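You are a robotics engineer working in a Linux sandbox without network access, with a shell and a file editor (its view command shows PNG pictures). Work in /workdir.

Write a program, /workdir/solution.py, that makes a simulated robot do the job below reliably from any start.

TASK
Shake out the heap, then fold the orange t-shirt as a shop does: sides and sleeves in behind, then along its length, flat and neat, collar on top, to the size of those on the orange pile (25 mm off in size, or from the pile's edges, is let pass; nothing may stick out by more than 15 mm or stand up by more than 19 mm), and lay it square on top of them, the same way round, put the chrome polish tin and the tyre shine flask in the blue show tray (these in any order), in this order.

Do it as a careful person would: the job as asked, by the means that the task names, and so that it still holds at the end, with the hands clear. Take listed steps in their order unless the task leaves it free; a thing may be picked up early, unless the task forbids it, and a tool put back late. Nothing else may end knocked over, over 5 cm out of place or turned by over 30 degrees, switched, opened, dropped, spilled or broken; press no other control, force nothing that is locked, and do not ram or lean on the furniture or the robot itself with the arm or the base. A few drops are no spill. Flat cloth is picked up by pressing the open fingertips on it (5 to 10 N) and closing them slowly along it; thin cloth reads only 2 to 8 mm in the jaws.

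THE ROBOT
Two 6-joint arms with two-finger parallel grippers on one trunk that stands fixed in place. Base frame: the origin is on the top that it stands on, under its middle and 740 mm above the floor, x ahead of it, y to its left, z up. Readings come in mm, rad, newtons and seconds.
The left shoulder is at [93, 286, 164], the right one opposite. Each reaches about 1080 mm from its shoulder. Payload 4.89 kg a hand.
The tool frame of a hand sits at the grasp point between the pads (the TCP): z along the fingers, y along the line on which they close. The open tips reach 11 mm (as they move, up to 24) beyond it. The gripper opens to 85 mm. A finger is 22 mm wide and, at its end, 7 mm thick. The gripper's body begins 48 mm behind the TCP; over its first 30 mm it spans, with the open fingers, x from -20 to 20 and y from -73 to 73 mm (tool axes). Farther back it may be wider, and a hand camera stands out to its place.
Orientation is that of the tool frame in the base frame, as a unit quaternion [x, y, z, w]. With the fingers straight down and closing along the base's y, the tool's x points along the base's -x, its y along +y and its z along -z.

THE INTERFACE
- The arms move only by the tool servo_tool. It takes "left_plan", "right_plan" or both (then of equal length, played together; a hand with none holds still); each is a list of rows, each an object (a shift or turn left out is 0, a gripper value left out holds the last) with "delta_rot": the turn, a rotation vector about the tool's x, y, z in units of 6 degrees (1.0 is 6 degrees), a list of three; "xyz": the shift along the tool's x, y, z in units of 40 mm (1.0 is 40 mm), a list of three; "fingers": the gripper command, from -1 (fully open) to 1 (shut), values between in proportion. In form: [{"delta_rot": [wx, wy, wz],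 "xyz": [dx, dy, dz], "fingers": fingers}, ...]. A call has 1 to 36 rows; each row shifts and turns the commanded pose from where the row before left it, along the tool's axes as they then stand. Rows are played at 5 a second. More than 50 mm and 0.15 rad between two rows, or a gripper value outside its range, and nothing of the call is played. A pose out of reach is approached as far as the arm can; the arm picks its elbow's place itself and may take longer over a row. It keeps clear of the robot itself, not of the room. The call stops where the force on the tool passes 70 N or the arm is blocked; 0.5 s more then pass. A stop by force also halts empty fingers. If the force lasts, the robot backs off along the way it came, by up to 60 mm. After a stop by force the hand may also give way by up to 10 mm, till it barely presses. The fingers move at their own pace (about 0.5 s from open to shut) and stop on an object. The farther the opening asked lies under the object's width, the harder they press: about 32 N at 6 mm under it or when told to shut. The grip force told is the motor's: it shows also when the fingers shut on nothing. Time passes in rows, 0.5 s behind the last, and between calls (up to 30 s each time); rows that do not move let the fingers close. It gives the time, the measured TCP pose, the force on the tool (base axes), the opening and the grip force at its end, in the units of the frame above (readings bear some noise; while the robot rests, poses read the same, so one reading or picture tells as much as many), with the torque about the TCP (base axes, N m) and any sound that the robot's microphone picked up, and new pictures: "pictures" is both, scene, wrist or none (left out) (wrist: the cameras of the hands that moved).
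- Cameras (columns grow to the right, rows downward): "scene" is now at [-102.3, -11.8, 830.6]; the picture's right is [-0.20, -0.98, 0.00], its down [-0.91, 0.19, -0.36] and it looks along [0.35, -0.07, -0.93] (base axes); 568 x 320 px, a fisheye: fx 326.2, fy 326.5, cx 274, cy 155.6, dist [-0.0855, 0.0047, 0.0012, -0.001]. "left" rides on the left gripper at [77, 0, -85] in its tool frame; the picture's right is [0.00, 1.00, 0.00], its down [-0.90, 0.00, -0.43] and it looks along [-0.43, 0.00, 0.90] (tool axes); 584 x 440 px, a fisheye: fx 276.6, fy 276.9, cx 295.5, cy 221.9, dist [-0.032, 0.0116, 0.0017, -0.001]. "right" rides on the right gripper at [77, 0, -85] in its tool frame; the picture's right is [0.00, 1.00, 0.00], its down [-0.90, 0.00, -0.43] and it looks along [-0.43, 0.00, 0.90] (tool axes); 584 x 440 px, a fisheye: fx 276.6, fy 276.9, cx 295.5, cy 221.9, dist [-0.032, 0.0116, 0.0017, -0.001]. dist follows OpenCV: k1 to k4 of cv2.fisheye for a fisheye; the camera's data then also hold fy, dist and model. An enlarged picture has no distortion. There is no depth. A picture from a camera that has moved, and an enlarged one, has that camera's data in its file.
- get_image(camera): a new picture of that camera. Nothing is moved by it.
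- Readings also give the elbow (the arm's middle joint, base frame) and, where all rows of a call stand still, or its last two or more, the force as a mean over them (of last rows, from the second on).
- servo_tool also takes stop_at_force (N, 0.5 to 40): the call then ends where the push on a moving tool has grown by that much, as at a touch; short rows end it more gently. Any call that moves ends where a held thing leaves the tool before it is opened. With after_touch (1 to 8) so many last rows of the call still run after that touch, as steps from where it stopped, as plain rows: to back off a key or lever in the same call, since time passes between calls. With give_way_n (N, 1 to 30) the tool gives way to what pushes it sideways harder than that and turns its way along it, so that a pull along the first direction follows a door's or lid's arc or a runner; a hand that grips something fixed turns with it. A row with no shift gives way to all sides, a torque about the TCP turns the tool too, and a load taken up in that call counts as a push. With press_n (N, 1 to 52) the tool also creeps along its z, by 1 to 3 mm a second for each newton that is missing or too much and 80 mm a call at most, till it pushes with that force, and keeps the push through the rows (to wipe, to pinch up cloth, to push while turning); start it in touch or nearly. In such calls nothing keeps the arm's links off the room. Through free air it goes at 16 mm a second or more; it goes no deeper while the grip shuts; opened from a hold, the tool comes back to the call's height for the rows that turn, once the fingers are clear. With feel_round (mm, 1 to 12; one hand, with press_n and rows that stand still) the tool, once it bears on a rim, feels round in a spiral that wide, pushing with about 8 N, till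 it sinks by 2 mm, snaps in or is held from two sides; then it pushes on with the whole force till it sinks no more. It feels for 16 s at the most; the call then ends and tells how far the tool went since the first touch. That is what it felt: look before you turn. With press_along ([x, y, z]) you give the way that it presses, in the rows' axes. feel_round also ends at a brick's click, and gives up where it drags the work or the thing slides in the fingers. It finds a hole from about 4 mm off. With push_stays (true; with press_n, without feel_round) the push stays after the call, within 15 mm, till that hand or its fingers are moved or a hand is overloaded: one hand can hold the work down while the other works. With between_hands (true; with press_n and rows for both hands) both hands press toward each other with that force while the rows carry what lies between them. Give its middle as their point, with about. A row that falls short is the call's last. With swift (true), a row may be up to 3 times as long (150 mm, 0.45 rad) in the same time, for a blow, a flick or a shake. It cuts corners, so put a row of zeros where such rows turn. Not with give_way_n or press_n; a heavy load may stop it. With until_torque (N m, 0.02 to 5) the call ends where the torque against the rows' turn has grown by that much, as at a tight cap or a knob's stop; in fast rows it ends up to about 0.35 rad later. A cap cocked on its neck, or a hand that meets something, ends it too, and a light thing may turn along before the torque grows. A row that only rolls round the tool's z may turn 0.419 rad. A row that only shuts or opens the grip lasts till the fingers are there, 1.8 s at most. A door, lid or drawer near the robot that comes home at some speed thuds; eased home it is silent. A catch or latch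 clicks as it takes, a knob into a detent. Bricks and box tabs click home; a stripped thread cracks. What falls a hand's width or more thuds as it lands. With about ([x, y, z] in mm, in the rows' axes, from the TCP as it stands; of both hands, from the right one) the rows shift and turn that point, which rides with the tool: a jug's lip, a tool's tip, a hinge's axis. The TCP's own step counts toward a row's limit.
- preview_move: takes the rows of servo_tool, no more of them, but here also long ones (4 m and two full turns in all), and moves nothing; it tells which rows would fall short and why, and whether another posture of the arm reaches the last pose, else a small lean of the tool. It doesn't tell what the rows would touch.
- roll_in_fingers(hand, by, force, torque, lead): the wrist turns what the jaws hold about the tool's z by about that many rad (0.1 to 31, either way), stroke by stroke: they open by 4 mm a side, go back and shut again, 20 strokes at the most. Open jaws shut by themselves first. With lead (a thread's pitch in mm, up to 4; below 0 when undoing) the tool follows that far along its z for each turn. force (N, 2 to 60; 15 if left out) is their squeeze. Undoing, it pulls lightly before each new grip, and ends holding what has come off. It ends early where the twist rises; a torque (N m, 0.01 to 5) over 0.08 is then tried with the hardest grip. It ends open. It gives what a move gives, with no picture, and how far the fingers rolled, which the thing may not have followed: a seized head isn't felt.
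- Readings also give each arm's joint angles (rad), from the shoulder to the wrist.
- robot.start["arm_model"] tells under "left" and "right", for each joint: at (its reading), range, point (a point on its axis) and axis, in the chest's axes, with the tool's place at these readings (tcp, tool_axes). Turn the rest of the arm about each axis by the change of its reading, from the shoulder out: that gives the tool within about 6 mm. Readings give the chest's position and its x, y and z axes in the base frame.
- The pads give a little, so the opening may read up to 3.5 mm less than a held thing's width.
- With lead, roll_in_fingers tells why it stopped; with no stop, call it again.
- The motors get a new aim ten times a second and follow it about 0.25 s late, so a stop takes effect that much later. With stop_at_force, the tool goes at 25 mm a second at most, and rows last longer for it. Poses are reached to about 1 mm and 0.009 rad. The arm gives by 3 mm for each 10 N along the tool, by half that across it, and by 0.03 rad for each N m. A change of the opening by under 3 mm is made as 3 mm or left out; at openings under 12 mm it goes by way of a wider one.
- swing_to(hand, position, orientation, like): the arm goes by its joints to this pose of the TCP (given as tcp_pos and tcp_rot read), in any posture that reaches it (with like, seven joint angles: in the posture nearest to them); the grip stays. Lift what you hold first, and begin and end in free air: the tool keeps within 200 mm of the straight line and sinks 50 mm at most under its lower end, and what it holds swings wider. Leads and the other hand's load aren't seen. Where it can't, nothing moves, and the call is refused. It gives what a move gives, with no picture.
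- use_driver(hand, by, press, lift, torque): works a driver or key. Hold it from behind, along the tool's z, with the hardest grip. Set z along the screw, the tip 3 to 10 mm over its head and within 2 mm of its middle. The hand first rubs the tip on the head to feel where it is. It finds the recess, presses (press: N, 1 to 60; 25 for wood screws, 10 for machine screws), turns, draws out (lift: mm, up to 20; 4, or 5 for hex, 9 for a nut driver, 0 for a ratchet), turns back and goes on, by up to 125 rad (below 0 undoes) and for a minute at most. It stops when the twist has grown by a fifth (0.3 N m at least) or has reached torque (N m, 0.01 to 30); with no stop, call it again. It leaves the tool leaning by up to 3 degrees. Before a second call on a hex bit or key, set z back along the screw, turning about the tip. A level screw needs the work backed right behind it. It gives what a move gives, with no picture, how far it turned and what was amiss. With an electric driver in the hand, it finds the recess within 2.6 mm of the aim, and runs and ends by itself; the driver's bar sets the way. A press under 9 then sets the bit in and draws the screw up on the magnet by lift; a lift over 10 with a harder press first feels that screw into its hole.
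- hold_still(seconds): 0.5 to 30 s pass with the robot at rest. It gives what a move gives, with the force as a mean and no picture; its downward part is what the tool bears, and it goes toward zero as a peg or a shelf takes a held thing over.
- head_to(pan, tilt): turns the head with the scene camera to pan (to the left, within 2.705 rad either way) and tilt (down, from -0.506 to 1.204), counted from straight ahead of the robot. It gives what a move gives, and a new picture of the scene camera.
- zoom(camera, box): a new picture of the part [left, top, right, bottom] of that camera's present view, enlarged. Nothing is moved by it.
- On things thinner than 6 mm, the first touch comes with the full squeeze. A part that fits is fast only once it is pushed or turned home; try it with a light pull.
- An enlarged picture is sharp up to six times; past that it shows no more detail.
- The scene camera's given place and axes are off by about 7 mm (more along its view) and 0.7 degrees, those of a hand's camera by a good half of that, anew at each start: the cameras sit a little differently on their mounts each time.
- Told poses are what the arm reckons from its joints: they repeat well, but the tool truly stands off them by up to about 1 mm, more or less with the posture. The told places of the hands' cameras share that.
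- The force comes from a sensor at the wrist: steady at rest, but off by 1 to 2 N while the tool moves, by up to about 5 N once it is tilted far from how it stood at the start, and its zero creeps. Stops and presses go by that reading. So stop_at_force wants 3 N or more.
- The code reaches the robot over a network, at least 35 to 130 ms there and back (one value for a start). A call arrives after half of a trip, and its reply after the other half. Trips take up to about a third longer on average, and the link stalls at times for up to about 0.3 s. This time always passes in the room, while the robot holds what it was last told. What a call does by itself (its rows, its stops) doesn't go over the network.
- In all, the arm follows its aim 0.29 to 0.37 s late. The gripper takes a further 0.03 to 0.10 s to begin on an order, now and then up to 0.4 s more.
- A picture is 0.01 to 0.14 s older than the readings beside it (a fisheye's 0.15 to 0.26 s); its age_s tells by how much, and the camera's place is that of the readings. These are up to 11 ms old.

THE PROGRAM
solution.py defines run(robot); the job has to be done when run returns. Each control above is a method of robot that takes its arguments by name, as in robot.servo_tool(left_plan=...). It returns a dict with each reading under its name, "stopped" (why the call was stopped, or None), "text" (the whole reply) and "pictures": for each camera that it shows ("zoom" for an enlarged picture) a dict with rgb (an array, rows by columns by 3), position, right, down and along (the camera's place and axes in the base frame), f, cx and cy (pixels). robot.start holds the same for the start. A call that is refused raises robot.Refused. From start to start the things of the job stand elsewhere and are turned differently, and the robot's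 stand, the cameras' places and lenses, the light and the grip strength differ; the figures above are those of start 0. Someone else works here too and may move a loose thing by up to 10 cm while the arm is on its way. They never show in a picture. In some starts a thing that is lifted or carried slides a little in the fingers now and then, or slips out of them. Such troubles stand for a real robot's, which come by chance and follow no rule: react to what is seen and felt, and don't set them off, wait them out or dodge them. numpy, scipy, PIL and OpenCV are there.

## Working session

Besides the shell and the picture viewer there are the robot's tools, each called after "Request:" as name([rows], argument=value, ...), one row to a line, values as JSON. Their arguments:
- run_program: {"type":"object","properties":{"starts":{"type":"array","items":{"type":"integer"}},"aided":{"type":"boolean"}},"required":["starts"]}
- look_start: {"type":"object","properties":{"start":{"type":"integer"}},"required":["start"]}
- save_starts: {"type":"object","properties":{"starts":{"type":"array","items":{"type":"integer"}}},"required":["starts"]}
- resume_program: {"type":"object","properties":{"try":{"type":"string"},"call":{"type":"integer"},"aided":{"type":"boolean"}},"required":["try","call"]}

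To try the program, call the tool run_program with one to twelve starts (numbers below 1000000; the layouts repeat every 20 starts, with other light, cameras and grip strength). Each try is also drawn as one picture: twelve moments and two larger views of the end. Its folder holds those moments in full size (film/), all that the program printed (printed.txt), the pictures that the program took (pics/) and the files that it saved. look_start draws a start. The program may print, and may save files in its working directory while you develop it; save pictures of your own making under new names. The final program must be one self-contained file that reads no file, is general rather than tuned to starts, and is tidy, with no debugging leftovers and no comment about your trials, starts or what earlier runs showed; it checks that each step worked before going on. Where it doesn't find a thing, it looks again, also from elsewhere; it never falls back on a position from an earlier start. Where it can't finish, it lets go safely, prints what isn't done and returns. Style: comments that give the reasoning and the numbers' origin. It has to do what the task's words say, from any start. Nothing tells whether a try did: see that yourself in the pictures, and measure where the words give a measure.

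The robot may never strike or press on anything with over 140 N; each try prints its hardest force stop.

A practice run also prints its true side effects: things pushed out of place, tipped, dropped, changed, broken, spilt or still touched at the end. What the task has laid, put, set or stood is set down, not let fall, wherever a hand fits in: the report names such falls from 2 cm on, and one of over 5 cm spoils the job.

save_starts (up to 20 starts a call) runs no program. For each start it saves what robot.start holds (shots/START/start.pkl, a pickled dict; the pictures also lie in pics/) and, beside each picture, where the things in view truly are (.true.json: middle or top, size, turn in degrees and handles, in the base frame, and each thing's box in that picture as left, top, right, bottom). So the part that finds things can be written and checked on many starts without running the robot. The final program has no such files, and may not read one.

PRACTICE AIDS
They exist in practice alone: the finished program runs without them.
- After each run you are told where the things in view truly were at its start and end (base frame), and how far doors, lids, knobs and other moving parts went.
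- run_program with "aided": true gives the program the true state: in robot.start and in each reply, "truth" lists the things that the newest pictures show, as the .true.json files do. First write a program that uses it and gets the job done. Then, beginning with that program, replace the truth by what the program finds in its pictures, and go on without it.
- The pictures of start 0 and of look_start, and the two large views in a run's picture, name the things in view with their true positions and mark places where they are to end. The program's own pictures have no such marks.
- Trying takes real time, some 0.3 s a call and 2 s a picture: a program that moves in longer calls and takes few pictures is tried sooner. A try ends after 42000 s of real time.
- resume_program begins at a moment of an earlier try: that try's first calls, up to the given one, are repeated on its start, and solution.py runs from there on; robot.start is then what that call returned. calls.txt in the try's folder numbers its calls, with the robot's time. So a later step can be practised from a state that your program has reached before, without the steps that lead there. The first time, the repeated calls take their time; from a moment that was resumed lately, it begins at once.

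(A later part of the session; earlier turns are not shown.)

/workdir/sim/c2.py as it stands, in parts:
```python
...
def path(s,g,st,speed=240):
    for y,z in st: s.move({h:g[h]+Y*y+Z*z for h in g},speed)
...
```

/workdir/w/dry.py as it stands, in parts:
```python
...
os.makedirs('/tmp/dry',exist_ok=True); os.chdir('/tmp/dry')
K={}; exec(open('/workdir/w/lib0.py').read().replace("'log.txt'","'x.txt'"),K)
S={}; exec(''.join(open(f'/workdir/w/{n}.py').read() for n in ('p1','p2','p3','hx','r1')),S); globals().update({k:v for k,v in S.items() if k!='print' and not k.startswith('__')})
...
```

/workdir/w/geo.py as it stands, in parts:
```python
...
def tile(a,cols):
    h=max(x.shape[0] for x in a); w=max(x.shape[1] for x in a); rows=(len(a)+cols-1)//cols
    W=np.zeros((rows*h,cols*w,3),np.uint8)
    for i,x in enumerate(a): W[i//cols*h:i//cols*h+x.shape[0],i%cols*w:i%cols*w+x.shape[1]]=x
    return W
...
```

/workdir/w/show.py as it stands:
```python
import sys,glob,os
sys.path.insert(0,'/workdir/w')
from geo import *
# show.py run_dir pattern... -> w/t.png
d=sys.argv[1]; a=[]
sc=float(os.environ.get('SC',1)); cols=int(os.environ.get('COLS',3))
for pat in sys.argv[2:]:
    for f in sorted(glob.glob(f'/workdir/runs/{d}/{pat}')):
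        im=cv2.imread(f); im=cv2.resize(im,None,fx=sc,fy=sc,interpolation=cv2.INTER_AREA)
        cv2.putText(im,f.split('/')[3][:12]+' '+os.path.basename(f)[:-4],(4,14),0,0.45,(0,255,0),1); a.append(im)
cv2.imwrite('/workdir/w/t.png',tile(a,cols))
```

Request:
run_program(starts=[1,7,3,9,18,0], aided=true)

```text
start 1: the program ran to its end; ended at 302 s after 185 calls; force stops 0; side effects: none; picture: runs/014_start1/film.png
truly, at the start (base frame, mm): orange t-shirt middle [590.0, 262.0, 44.0], its own corners (two of the hem, then the upper outer ends) [[518.0, 323.0, 4.0], [611.0, 268.0, 2.0], [444.0, 230.0, 12.0], [583.0, 353.0, 1.0]], the middle of its top edge [645.0, 162.0, 5.0], 12% lying open; chrome polish tin middle [396.0, -99.0, 28.0], turned -179.0 degrees; meet tray top [226.0, 59.0, 4.0], turned 45.0 degrees; tyre shine flask middle [397.0, -189.0, 62.0], turned -179.0 degrees; polish board middle [396.0, -144.0, 5.0], turned -179.0 degrees; folded orange t-shirt middle [649.0, 654.0, 29.0], turned 59.0 degrees
truly, at the end (base frame, mm): orange t-shirt middle [677.0, 636.0, 54.0], its own corners (two of the hem, then the upper outer ends) [[544.0, 627.0, 44.0], [620.0, 758.0, 50.0], [606.0, 634.0, 47.0], [660.0, 687.0, 55.0]], the middle of its top edge [524.0, 726.0, 41.0], 29% lying open; chrome polish tin middle [254.0, 33.0, 22.0], turned -167.0 degrees; meet tray top [226.0, 59.0, 4.0], turned 45.0 degrees; tyre shine flask middle [199.0, 87.0, 56.0], turned -132.0 degrees; polish board middle [396.0, -144.0, 5.0], turned -179.0 degrees
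['shake_out', 'lay_face_down', 'fold_side', 'fold_hem', 'turn_packet', 'turn_packet', 'stack']

start 7: the program ran to its end; ended at 294 s after 170 calls; force stops 0; side effects: none; picture: runs/014_start7/film.png
truly, at the start (base frame, mm): orange t-shirt middle [590.0, 262.0, 44.0], its own corners (two of the hem, then the upper outer ends) [[518.0, 323.0, 4.0], [611.0, 268.0, 2.0], [444.0, 230.0, 12.0], [583.0, 353.0, 1.0]], the middle of its top edge [645.0, 162.0, 5.0], 12% lying open; chrome polish tin middle [394.0, -140.0, 28.0], turned -66.0 degrees; meet tray top [228.0, 49.0, 4.0], turned 27.0 degrees; tyre shine flask middle [476.0, -103.0, 62.0], turned -66.0 degrees; polish board middle [435.0, -121.0, 5.0], turned -66.0 degrees; folded orange t-shirt middle [686.0, 653.0, 29.0], turned 49.0 degrees
truly, at the end (base frame, mm): orange t-shirt middle [704.0, 631.0, 54.0], its own corners (two of the hem, then the upper outer ends) [[554.0, 638.0, 49.0], [634.0, 769.0, 57.0], [640.0, 625.0, 60.0], [711.0, 652.0, 55.0]], the middle of its top edge [628.0, 718.0, 71.0], 25% lying open; chrome polish tin middle [246.0, 17.0, 22.0], turned -70.0 degrees; meet tray top [228.0, 49.0, 4.0], turned 27.0 degrees; tyre shine flask middle [212.0, 83.0, 56.0], turned -152.0 degrees; polish board middle [436.0, -121.0, 5.0], turned -66.0 degrees
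['shake_out', 'lay_face_down', 'fold_side', 'fold_hem', 'turn_packet', 'turn_packet', 'stack']

start 3: the program ran to its end; ended at 293 s after 179 calls; force stops 0; side effects: none; picture: runs/014_start3/film.png
truly, at the start (base frame, mm): orange t-shirt middle [519.0, 333.0, 44.0], its own corners (two of the hem, then the upper outer ends) [[447.0, 393.0, 4.0], [540.0, 338.0, 2.0], [374.0, 301.0, 12.0], [513.0, 424.0, 1.0]], the middle of its top edge [574.0, 233.0, 5.0], 12% lying open; chrome polish tin middle [368.0, 18.0, 28.0], turned 176.0 degrees; meet tray top [174.0, 84.0, 4.0], turned 45.0 degrees; tyre shine flask middle [362.0, -72.0, 62.0], turned 176.0 degrees; polish board middle [365.0, -27.0, 5.0], turned 176.0 degrees; folded orange t-shirt middle [616.0, 715.0, 29.0], turned 44.0 degrees; folded orange t-shirt middle [624.0, 715.0, 10.0], turned 41.0 degrees
truly, at the end (base frame, mm): orange t-shirt middle [631.0, 713.0, 52.0], its own corners (two of the hem, then the upper outer ends) [[495.0, 767.0, 48.0], [535.0, 840.0, 55.0], [571.0, 695.0, 54.0], [645.0, 751.0, 58.0]], the middle of its top edge [528.0, 834.0, 63.0], 26% lying open; chrome polish tin middle [196.0, 53.0, 22.0], turned 177.0 degrees; meet tray top [174.0, 84.0, 4.0], turned 45.0 degrees; tyre shine flask middle [139.0, 109.0, 56.0], turned -135.0 degrees
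['shake_out', 'lay_face_down', 'fold_side', 'fold_hem', 'fold_hem', 'turn_packet', 'turn_packet', 'stack']

start 9: the program ran to its end; ended at 285 s after 171 calls; force stops 0; side effects: none; picture: runs/014_start9/film.png
truly, at the start (base frame, mm): orange t-shirt middle [570.0, 218.0, 44.0], its own corners (two of the hem, then the upper outer ends) [[642.0, 158.0, 4.0], [549.0, 213.0, 2.0], [715.0, 250.0, 12.0], [576.0, 128.0, 1.0]], the middle of its top edge [515.0, 318.0, 5.0], 12% lying open; chrome polish tin middle [365.0, -172.0, 28.0], turned -23.0 degrees; meet tray top [238.0, 81.0, 4.0], turned 42.0 degrees; tyre shine flask middle [400.0, -89.0, 62.0], turned -23.0 degrees; polish board middle [383.0, -130.0, 5.0], turned -23.0 degrees
truly, at the end (base frame, mm): orange t-shirt middle [700.0, 659.0, 55.0], its own corners (two of the hem, then the upper outer ends) [[575.0, 690.0, 51.0], [663.0, 772.0, 58.0], [622.0, 664.0, 44.0], [691.0, 717.0, 55.0]], the middle of its top edge [590.0, 776.0, 41.0], 25% lying open; chrome polish tin middle [260.0, 51.0, 22.0], turned -21.0 degrees; meet tray top [238.0, 81.0, 4.0], turned 42.0 degrees; tyre shine flask middle [205.0, 110.0, 56.0], turned 42.0 degrees; polish board middle [382.0, -131.0, 5.0], turned -23.0 degrees
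['shake_out', 'lay_face_down', 'fold_side', 'fold_hem', 'turn_packet', 'turn_packet', 'stack']

start 18: the program ran to its end; ended at 278 s after 173 calls; force stops 0; side effects: none; picture: runs/014_start18/film.png
truly, at the start (base frame, mm): orange t-shirt middle [570.0, 218.0, 44.0], its own corners (two of the hem, then the upper outer ends) [[642.0, 158.0, 4.0], [549.0, 213.0, 2.0], [715.0, 250.0, 12.0], [576.0, 128.0, 1.0]], the middle of its top edge [515.0, 318.0, 5.0], 12% lying open; chrome polish tin middle [434.0, -20.0, 28.0], turned 130.0 degrees; meet tray top [225.0, 40.0, 4.0], turned 72.0 degrees; tyre shine flask middle [365.0, -78.0, 62.0], turned 130.0 degrees; polish board middle [400.0, -49.0, 5.0], turned 130.0 degrees; folded orange t-shirt middle [650.0, 645.0, 29.0], turned 28.0 degrees; folded orange t-shirt middle [658.0, 643.0, 10.0], turned 26.0 degrees
truly, at the end (base frame, mm): orange t-shirt middle [663.0, 628.0, 55.0], its own corners (two of the hem, then the upper outer ends) [[547.0, 713.0, 49.0], [609.0, 780.0, 52.0], [666.0, 625.0, 44.0], [677.0, 645.0, 60.0]], the middle of its top edge [583.0, 786.0, 41.0], 27% lying open; chrome polish tin middle [263.0, 34.0, 22.0], turned 130.0 degrees; meet tray top [225.0, 40.0, 4.0], turned 72.0 degrees; tyre shine flask middle [189.0, 60.0, 56.0], turned 71.0 degrees
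['shake_out', 'lay_face_down', 'fold_side', 'fold_hem', 'turn_packet', 'turn_packet', 'stack']

start 0: the program ran to its end; ended at 288 s after 181 calls; force stops 0; side effects: none; picture: runs/014_start0/film.png
truly, at the start (base frame, mm): orange t-shirt middle [519.0, 262.0, 44.0], its own corners (two of the hem, then the upper outer ends) [[447.0, 323.0, 4.0], [540.0, 268.0, 2.0], [374.0, 230.0, 12.0], [513.0, 353.0, 1.0]], the middle of its top edge [574.0, 162.0, 5.0], 12% lying open; chrome polish tin middle [289.0, -126.0, 28.0], turned -173.0 degrees; meet tray top [196.0, 72.0, 4.0], turned 42.0 degrees; tyre shine flask middle [300.0, -215.0, 62.0], turned -173.0 degrees; folded orange t-shirt middle [586.0, 616.0, 29.0], turned 45.0 degrees; folded orange t-shirt middle [594.0, 616.0, 10.0], turned 42.0 degrees; polish board middle [295.0, -170.0, 5.0], turned -173.0 degrees
truly, at the end (base frame, mm): orange t-shirt middle [600.0, 591.0, 54.0], its own corners (two of the hem, then the upper outer ends) [[515.0, 639.0, 48.0], [534.0, 734.0, 50.0], [539.0, 594.0, 48.0], [616.0, 641.0, 52.0]], the middle of its top edge [488.0, 731.0, 41.0], 27% lying open; chrome polish tin middle [223.0, 46.0, 22.0], turned -173.0 degrees; meet tray top [196.0, 72.0, 4.0], turned 42.0 degrees; tyre shine flask middle [175.0, 101.0, 56.0], turned -138.0 degrees; polish board middle [295.0, -170.0, 5.0], turned -173.0 degrees
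['shake_out', 'lay_face_down', 'fold_side', 'fold_hem', 'fold_hem', 'turn_packet', 'turn_packet', 'stack']
```

```bash
cd /workdir; python3 - <<'EOF'
import sys,glob,os
sys.path.insert(0,'/workdir/w')
from geo import *
a=[]
for k in range(3):
  for d in sorted(glob.glob('runs/014_*')):
    f=[sorted(glob.glob(d+'/v_0*'))[-1],d+'/v_pile0.png',d+'/v_pile.png'][k]
    im=cv2.imread(f)
    if k==0: im=im[120:520,150:550]
    cv2.putText(im,d[5:],(4,14),0,0.45,(0,255,0),1); a.append(im)
cv2.imwrite('w/t.png',tile(a,6))
EOF
```

```text
(no output)
```

View /workdir/w/t.png

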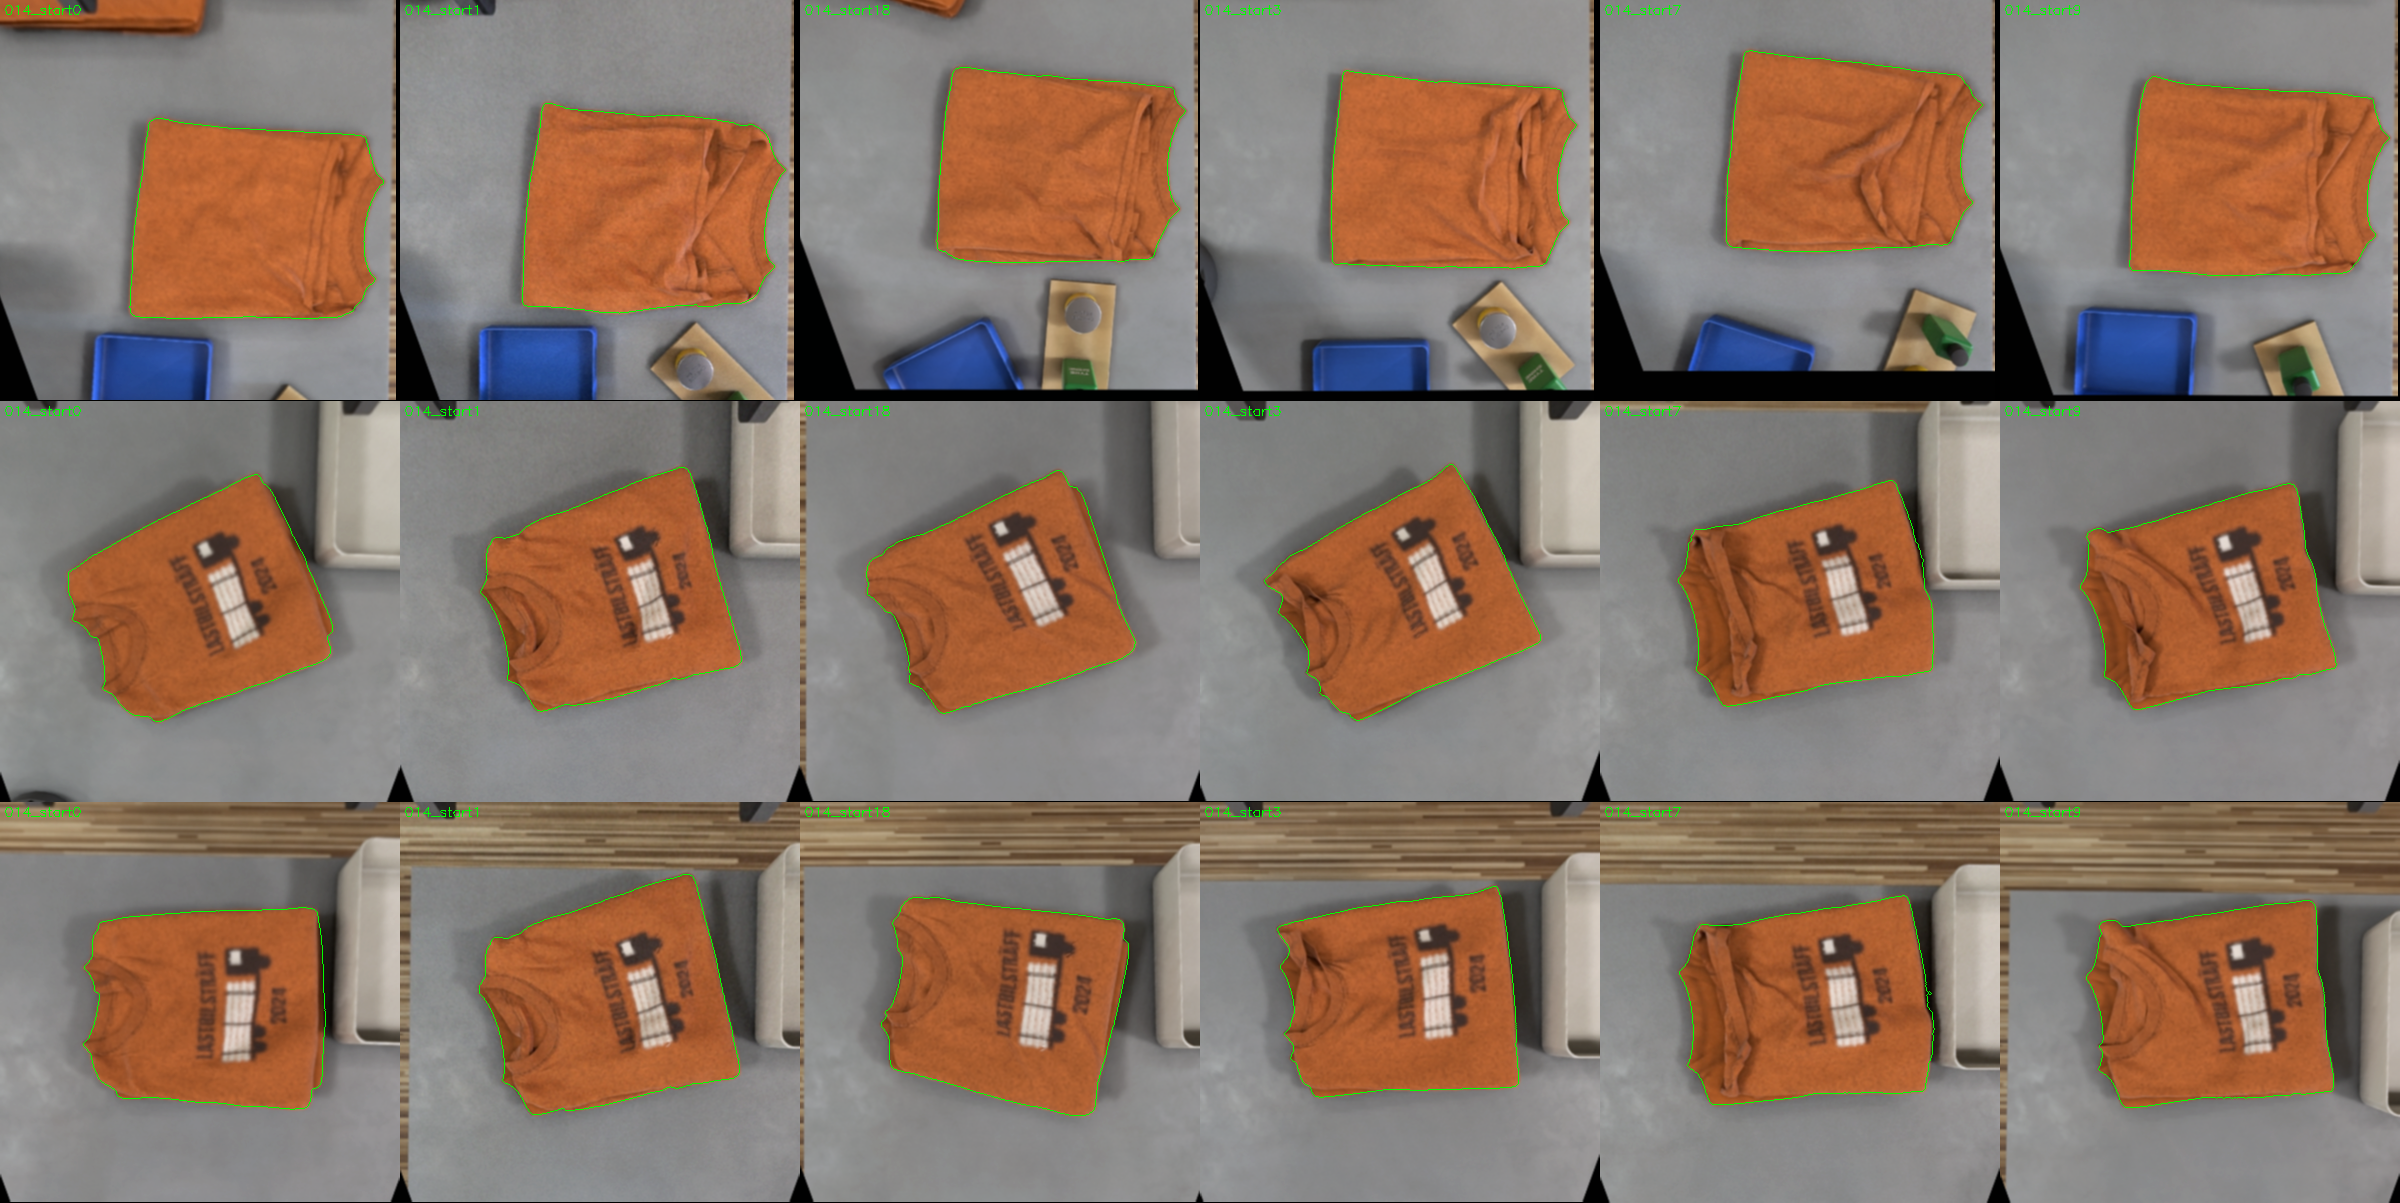

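```bash
cd /workdir; SC=0.8 COLS=6 python3 w/show.py '014_*' 'v_02*' 'v_03*' 'v_04*'; cp w/t.png w/t1.png; SC=0.55 COLS=8 python3 w/show.py '014_*' 'g_*'; cp w/t.png w/t2.png; ls runs/014_start0; for s in 0 1 18 3 7 9; do echo start $s; grep -E 'as_folded|far_fold_site \(\[|reach|TROUBLE|FORCED|shift' runs/014_start$s/log.txt | cut -c1-150; done
```

```text
calls.txt
film
film.png
g_08_left.png
g_08_right.png
g_10_left.png
g_10_right.png
g_11_left.png
g_11_right.png
log.pkl
log.txt
pics
printed.txt
s_01_after_.png
s_02_after_shake_out.png
s_03_after_lay_face_down.png
s_04_after_fold_side.png
s_05_after_fold_hem.png
s_06_after_fold_hem.png
s_07_after_turn_packet.png
s_08_after_turn_packet.png
s_09_stack4.png
s_10_stack8.png
s_11_stack11.png
s_12_stacked.png
s_13_returned.png
solution.py
st_08_turn_packet.pkl
st_12_stack.pkl
v_00_.png
v_01_shake_out.png
v_02_lay_face_down.png
v_03_fold_side.png
v_04_fold_hem.png
v_05_fold_hem.png
v_06_turn_packet.png
v_07_turn_packet.png
v_pile.png
v_pile0.png
start 0
shift [-4.  -1.5  0. ] edges -451.5 370.5 things_end 258 lane 483 flask_end 116 Box([850.5  17.9] 0.0deg 286x372)
as_folded Box([ 551.3 -182. ] 13.7deg 217x216) 22.715163744002055
  -> far_fold_site ([ 680.  -441.5], [0. 1.])
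as_folded Box([ 499.3 -105.7] 5.8deg 397x691) 85.4289275276567
as_folded Box([ 554.8 -105.6] -0.1deg 280x682) 15.224524621541093
as_folded Box([555.5 -73.8] -0.5deg 277x681) 12.111987507161814
as_folded Box([ 548.5 -198.8] 2.7deg 284x372) 8.358355353445916
as_folded Box([ 503.2 -233.3] -89.5deg 282x368) 7.077796754953312
as_folded Box([ 424.7 -245.3] -182.1deg 284x367) 9.408432761054769
shift [-4.  -1.5  0. ] edges -451.5 370.5 things_end 258 lane 483 flask_end 116 Box([850.5  17.9] 0.0deg 286x372)
start 1
shift [ 0.5 -1.   0. ] edges -501.0 318.0 things_end 272 lane 506 flask_end 198 Box([923.1   3.8] 13.7deg 286x372)
as_folded Box([ 605.6 -235.5] 15.6deg 218x227) 27.428308159790106
  -> far_fold_site ([ 710. -461.], [0. 1.])
as_folded Box([ 526. -113.] 2.3deg 408x682) 77.93927564961487
as_folded Box([ 585.4 -115.9] -1.4deg 290x682) 10.459205062506442
as_folded Box([ 577.5 -237.9] 0.2deg 289x387) 13.283363425809142
as_folded Box([ 518.  -260.7] -91.2deg 286x386) 11.399837139257329
as_folded Box([ 442.3 -292.9] -181.3deg 290x385) 13.487069936203511
shift [ 0.5 -1.   0. ] edges -501.0 318.0 things_end 272 lane 506 flask_end 198 Box([923.1   3.8] 13.7deg 286x372)
start 18
shift [-5. -4.  0.] edges -498.0 327.0 things_end 338 lane 533 flask_end 235 Box([917.6  -5.1] -15.9deg 286x372)
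as_folded Box([ 563.7 -244.5] 24.1deg 206x204) 22.045227571072132
  -> far_fold_site ([ 730. -438.], [-0.1  1. ])
as_folded Box([ 492.  -126.6] 13.0deg 414x679) 92.10832506328492
as_folded Box([ 555.2 -117.1] 6.8deg 272x675) 12.081034679947152
as_folded Box([ 564.7 -244. ] 10.0deg 277x366) 6.433682570362151
as_folded Box([ 582.  -308.9] -86.7deg 275x362) 8.475855156585283
as_folded Box([ 505.9 -293. ] -182.2deg 276x362) 8.722401161403667
shift [-5. -4.  0.] edges -498.0 327.0 things_end 338 lane 533 flask_end 235 Box([917.6  -5.1] -15.9deg 286x372)
start 3
shift [2.  5.5 0. ] edges -396.0 423.0 things_end 333 lane 565 flask_end 248 Box([941.2  70.6] -0.6deg 286x372)
as_folded Box([ 604.3 -126. ] 15.0deg 225x215) 20.44256555336858
  -> far_fold_site ([ 730. -406.], [0. 1.])
as_folded Box([545.7 -61.8] 6.9deg 415x669) 86.31099170417332
      ! left hand out of reach, approached as far as the arm can: row 9 (row 9: the arm would meet the robot's body; short by 21.0 mm and 0.087 rad)
as_folded Box([607.  -61.6] 1.2deg 281x665) 5.529430643728887
as_folded Box([607.7 -17.5] 1.0deg 278x678) 6.778640713067119
as_folded Box([ 610.8 -141.9] 2.4deg 276x364) 7.407704626784323
as_folded Box([ 572.4 -151.1] -90.3deg 275x360) 6.956644828742924
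as_folded Box([ 498.1 -184.7] -182.6deg 278x360) 9.18502225640924
shift [2.  5.5 0. ] edges -396.0 423.0 things_end 333 lane 565 flask_end 248 Box([941.2  70.6] -0.6deg 286x372)
start 7
shift [1.5 1.  0. ] edges -498.0 322.5 things_end 320 lane 557 flask_end 296 Box([951.8 -24.3] 4.4deg 286x372)
as_folded Box([ 608.3 -232.8] 16.8deg 219x228) 27.979590732887857
  -> far_fold_site ([ 730. -458.], [0. 1.])
as_folded Box([ 539.4 -114.2] 4.2deg 414x681) 87.60244360370223
as_folded Box([ 602.6 -115.6] -2.1deg 281x682) 10.856948246164478
as_folded Box([ 593.4 -234.7] 0.9deg 279x376) 9.903093851099953
as_folded Box([ 570.1 -252.7] -90.5deg 276x376) 10.26616862047149
as_folded Box([ 525.6 -287.5] -182.4deg 280x374) 12.355996823861645
shift [1.5 1.  0. ] edges -498.0 322.5 things_end 320 lane 557 flask_end 296 Box([951.8 -24.3] 4.4deg 286x372)
start 9
shift [ 4.5 -1.   0. ] edges -501.0 324.0 things_end 292 lane 545 flask_end 262 Box([962.    3.4] 7.1deg 286x372)
as_folded Box([ 562.6 -246.8] 22.9deg 207x204) 22.496617439265734
  -> far_fold_site ([ 730. -461.], [0. 1.])
as_folded Box([ 542.5 -116.5] 4.5deg 415x684) 82.89745342823986
as_folded Box([ 603.1 -116.2] 0.4deg 280x684) 13.43307286281545
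as_folded Box([ 606.4 -240.9] 2.3deg 281x384) 7.815763537578704
as_folded Box([ 538.4 -259.7] -89.9deg 278x381) 8.997402271065312
as_folded Box([ 487.6 -294. ] -182.4deg 278x380) 11.206392800512873
shift [ 4.5 -1.   0. ] edges -501.0 324.0 things_end 292 lane 545 flask_end 262 Box([962.    3.4] 7.1deg 286x372)
```

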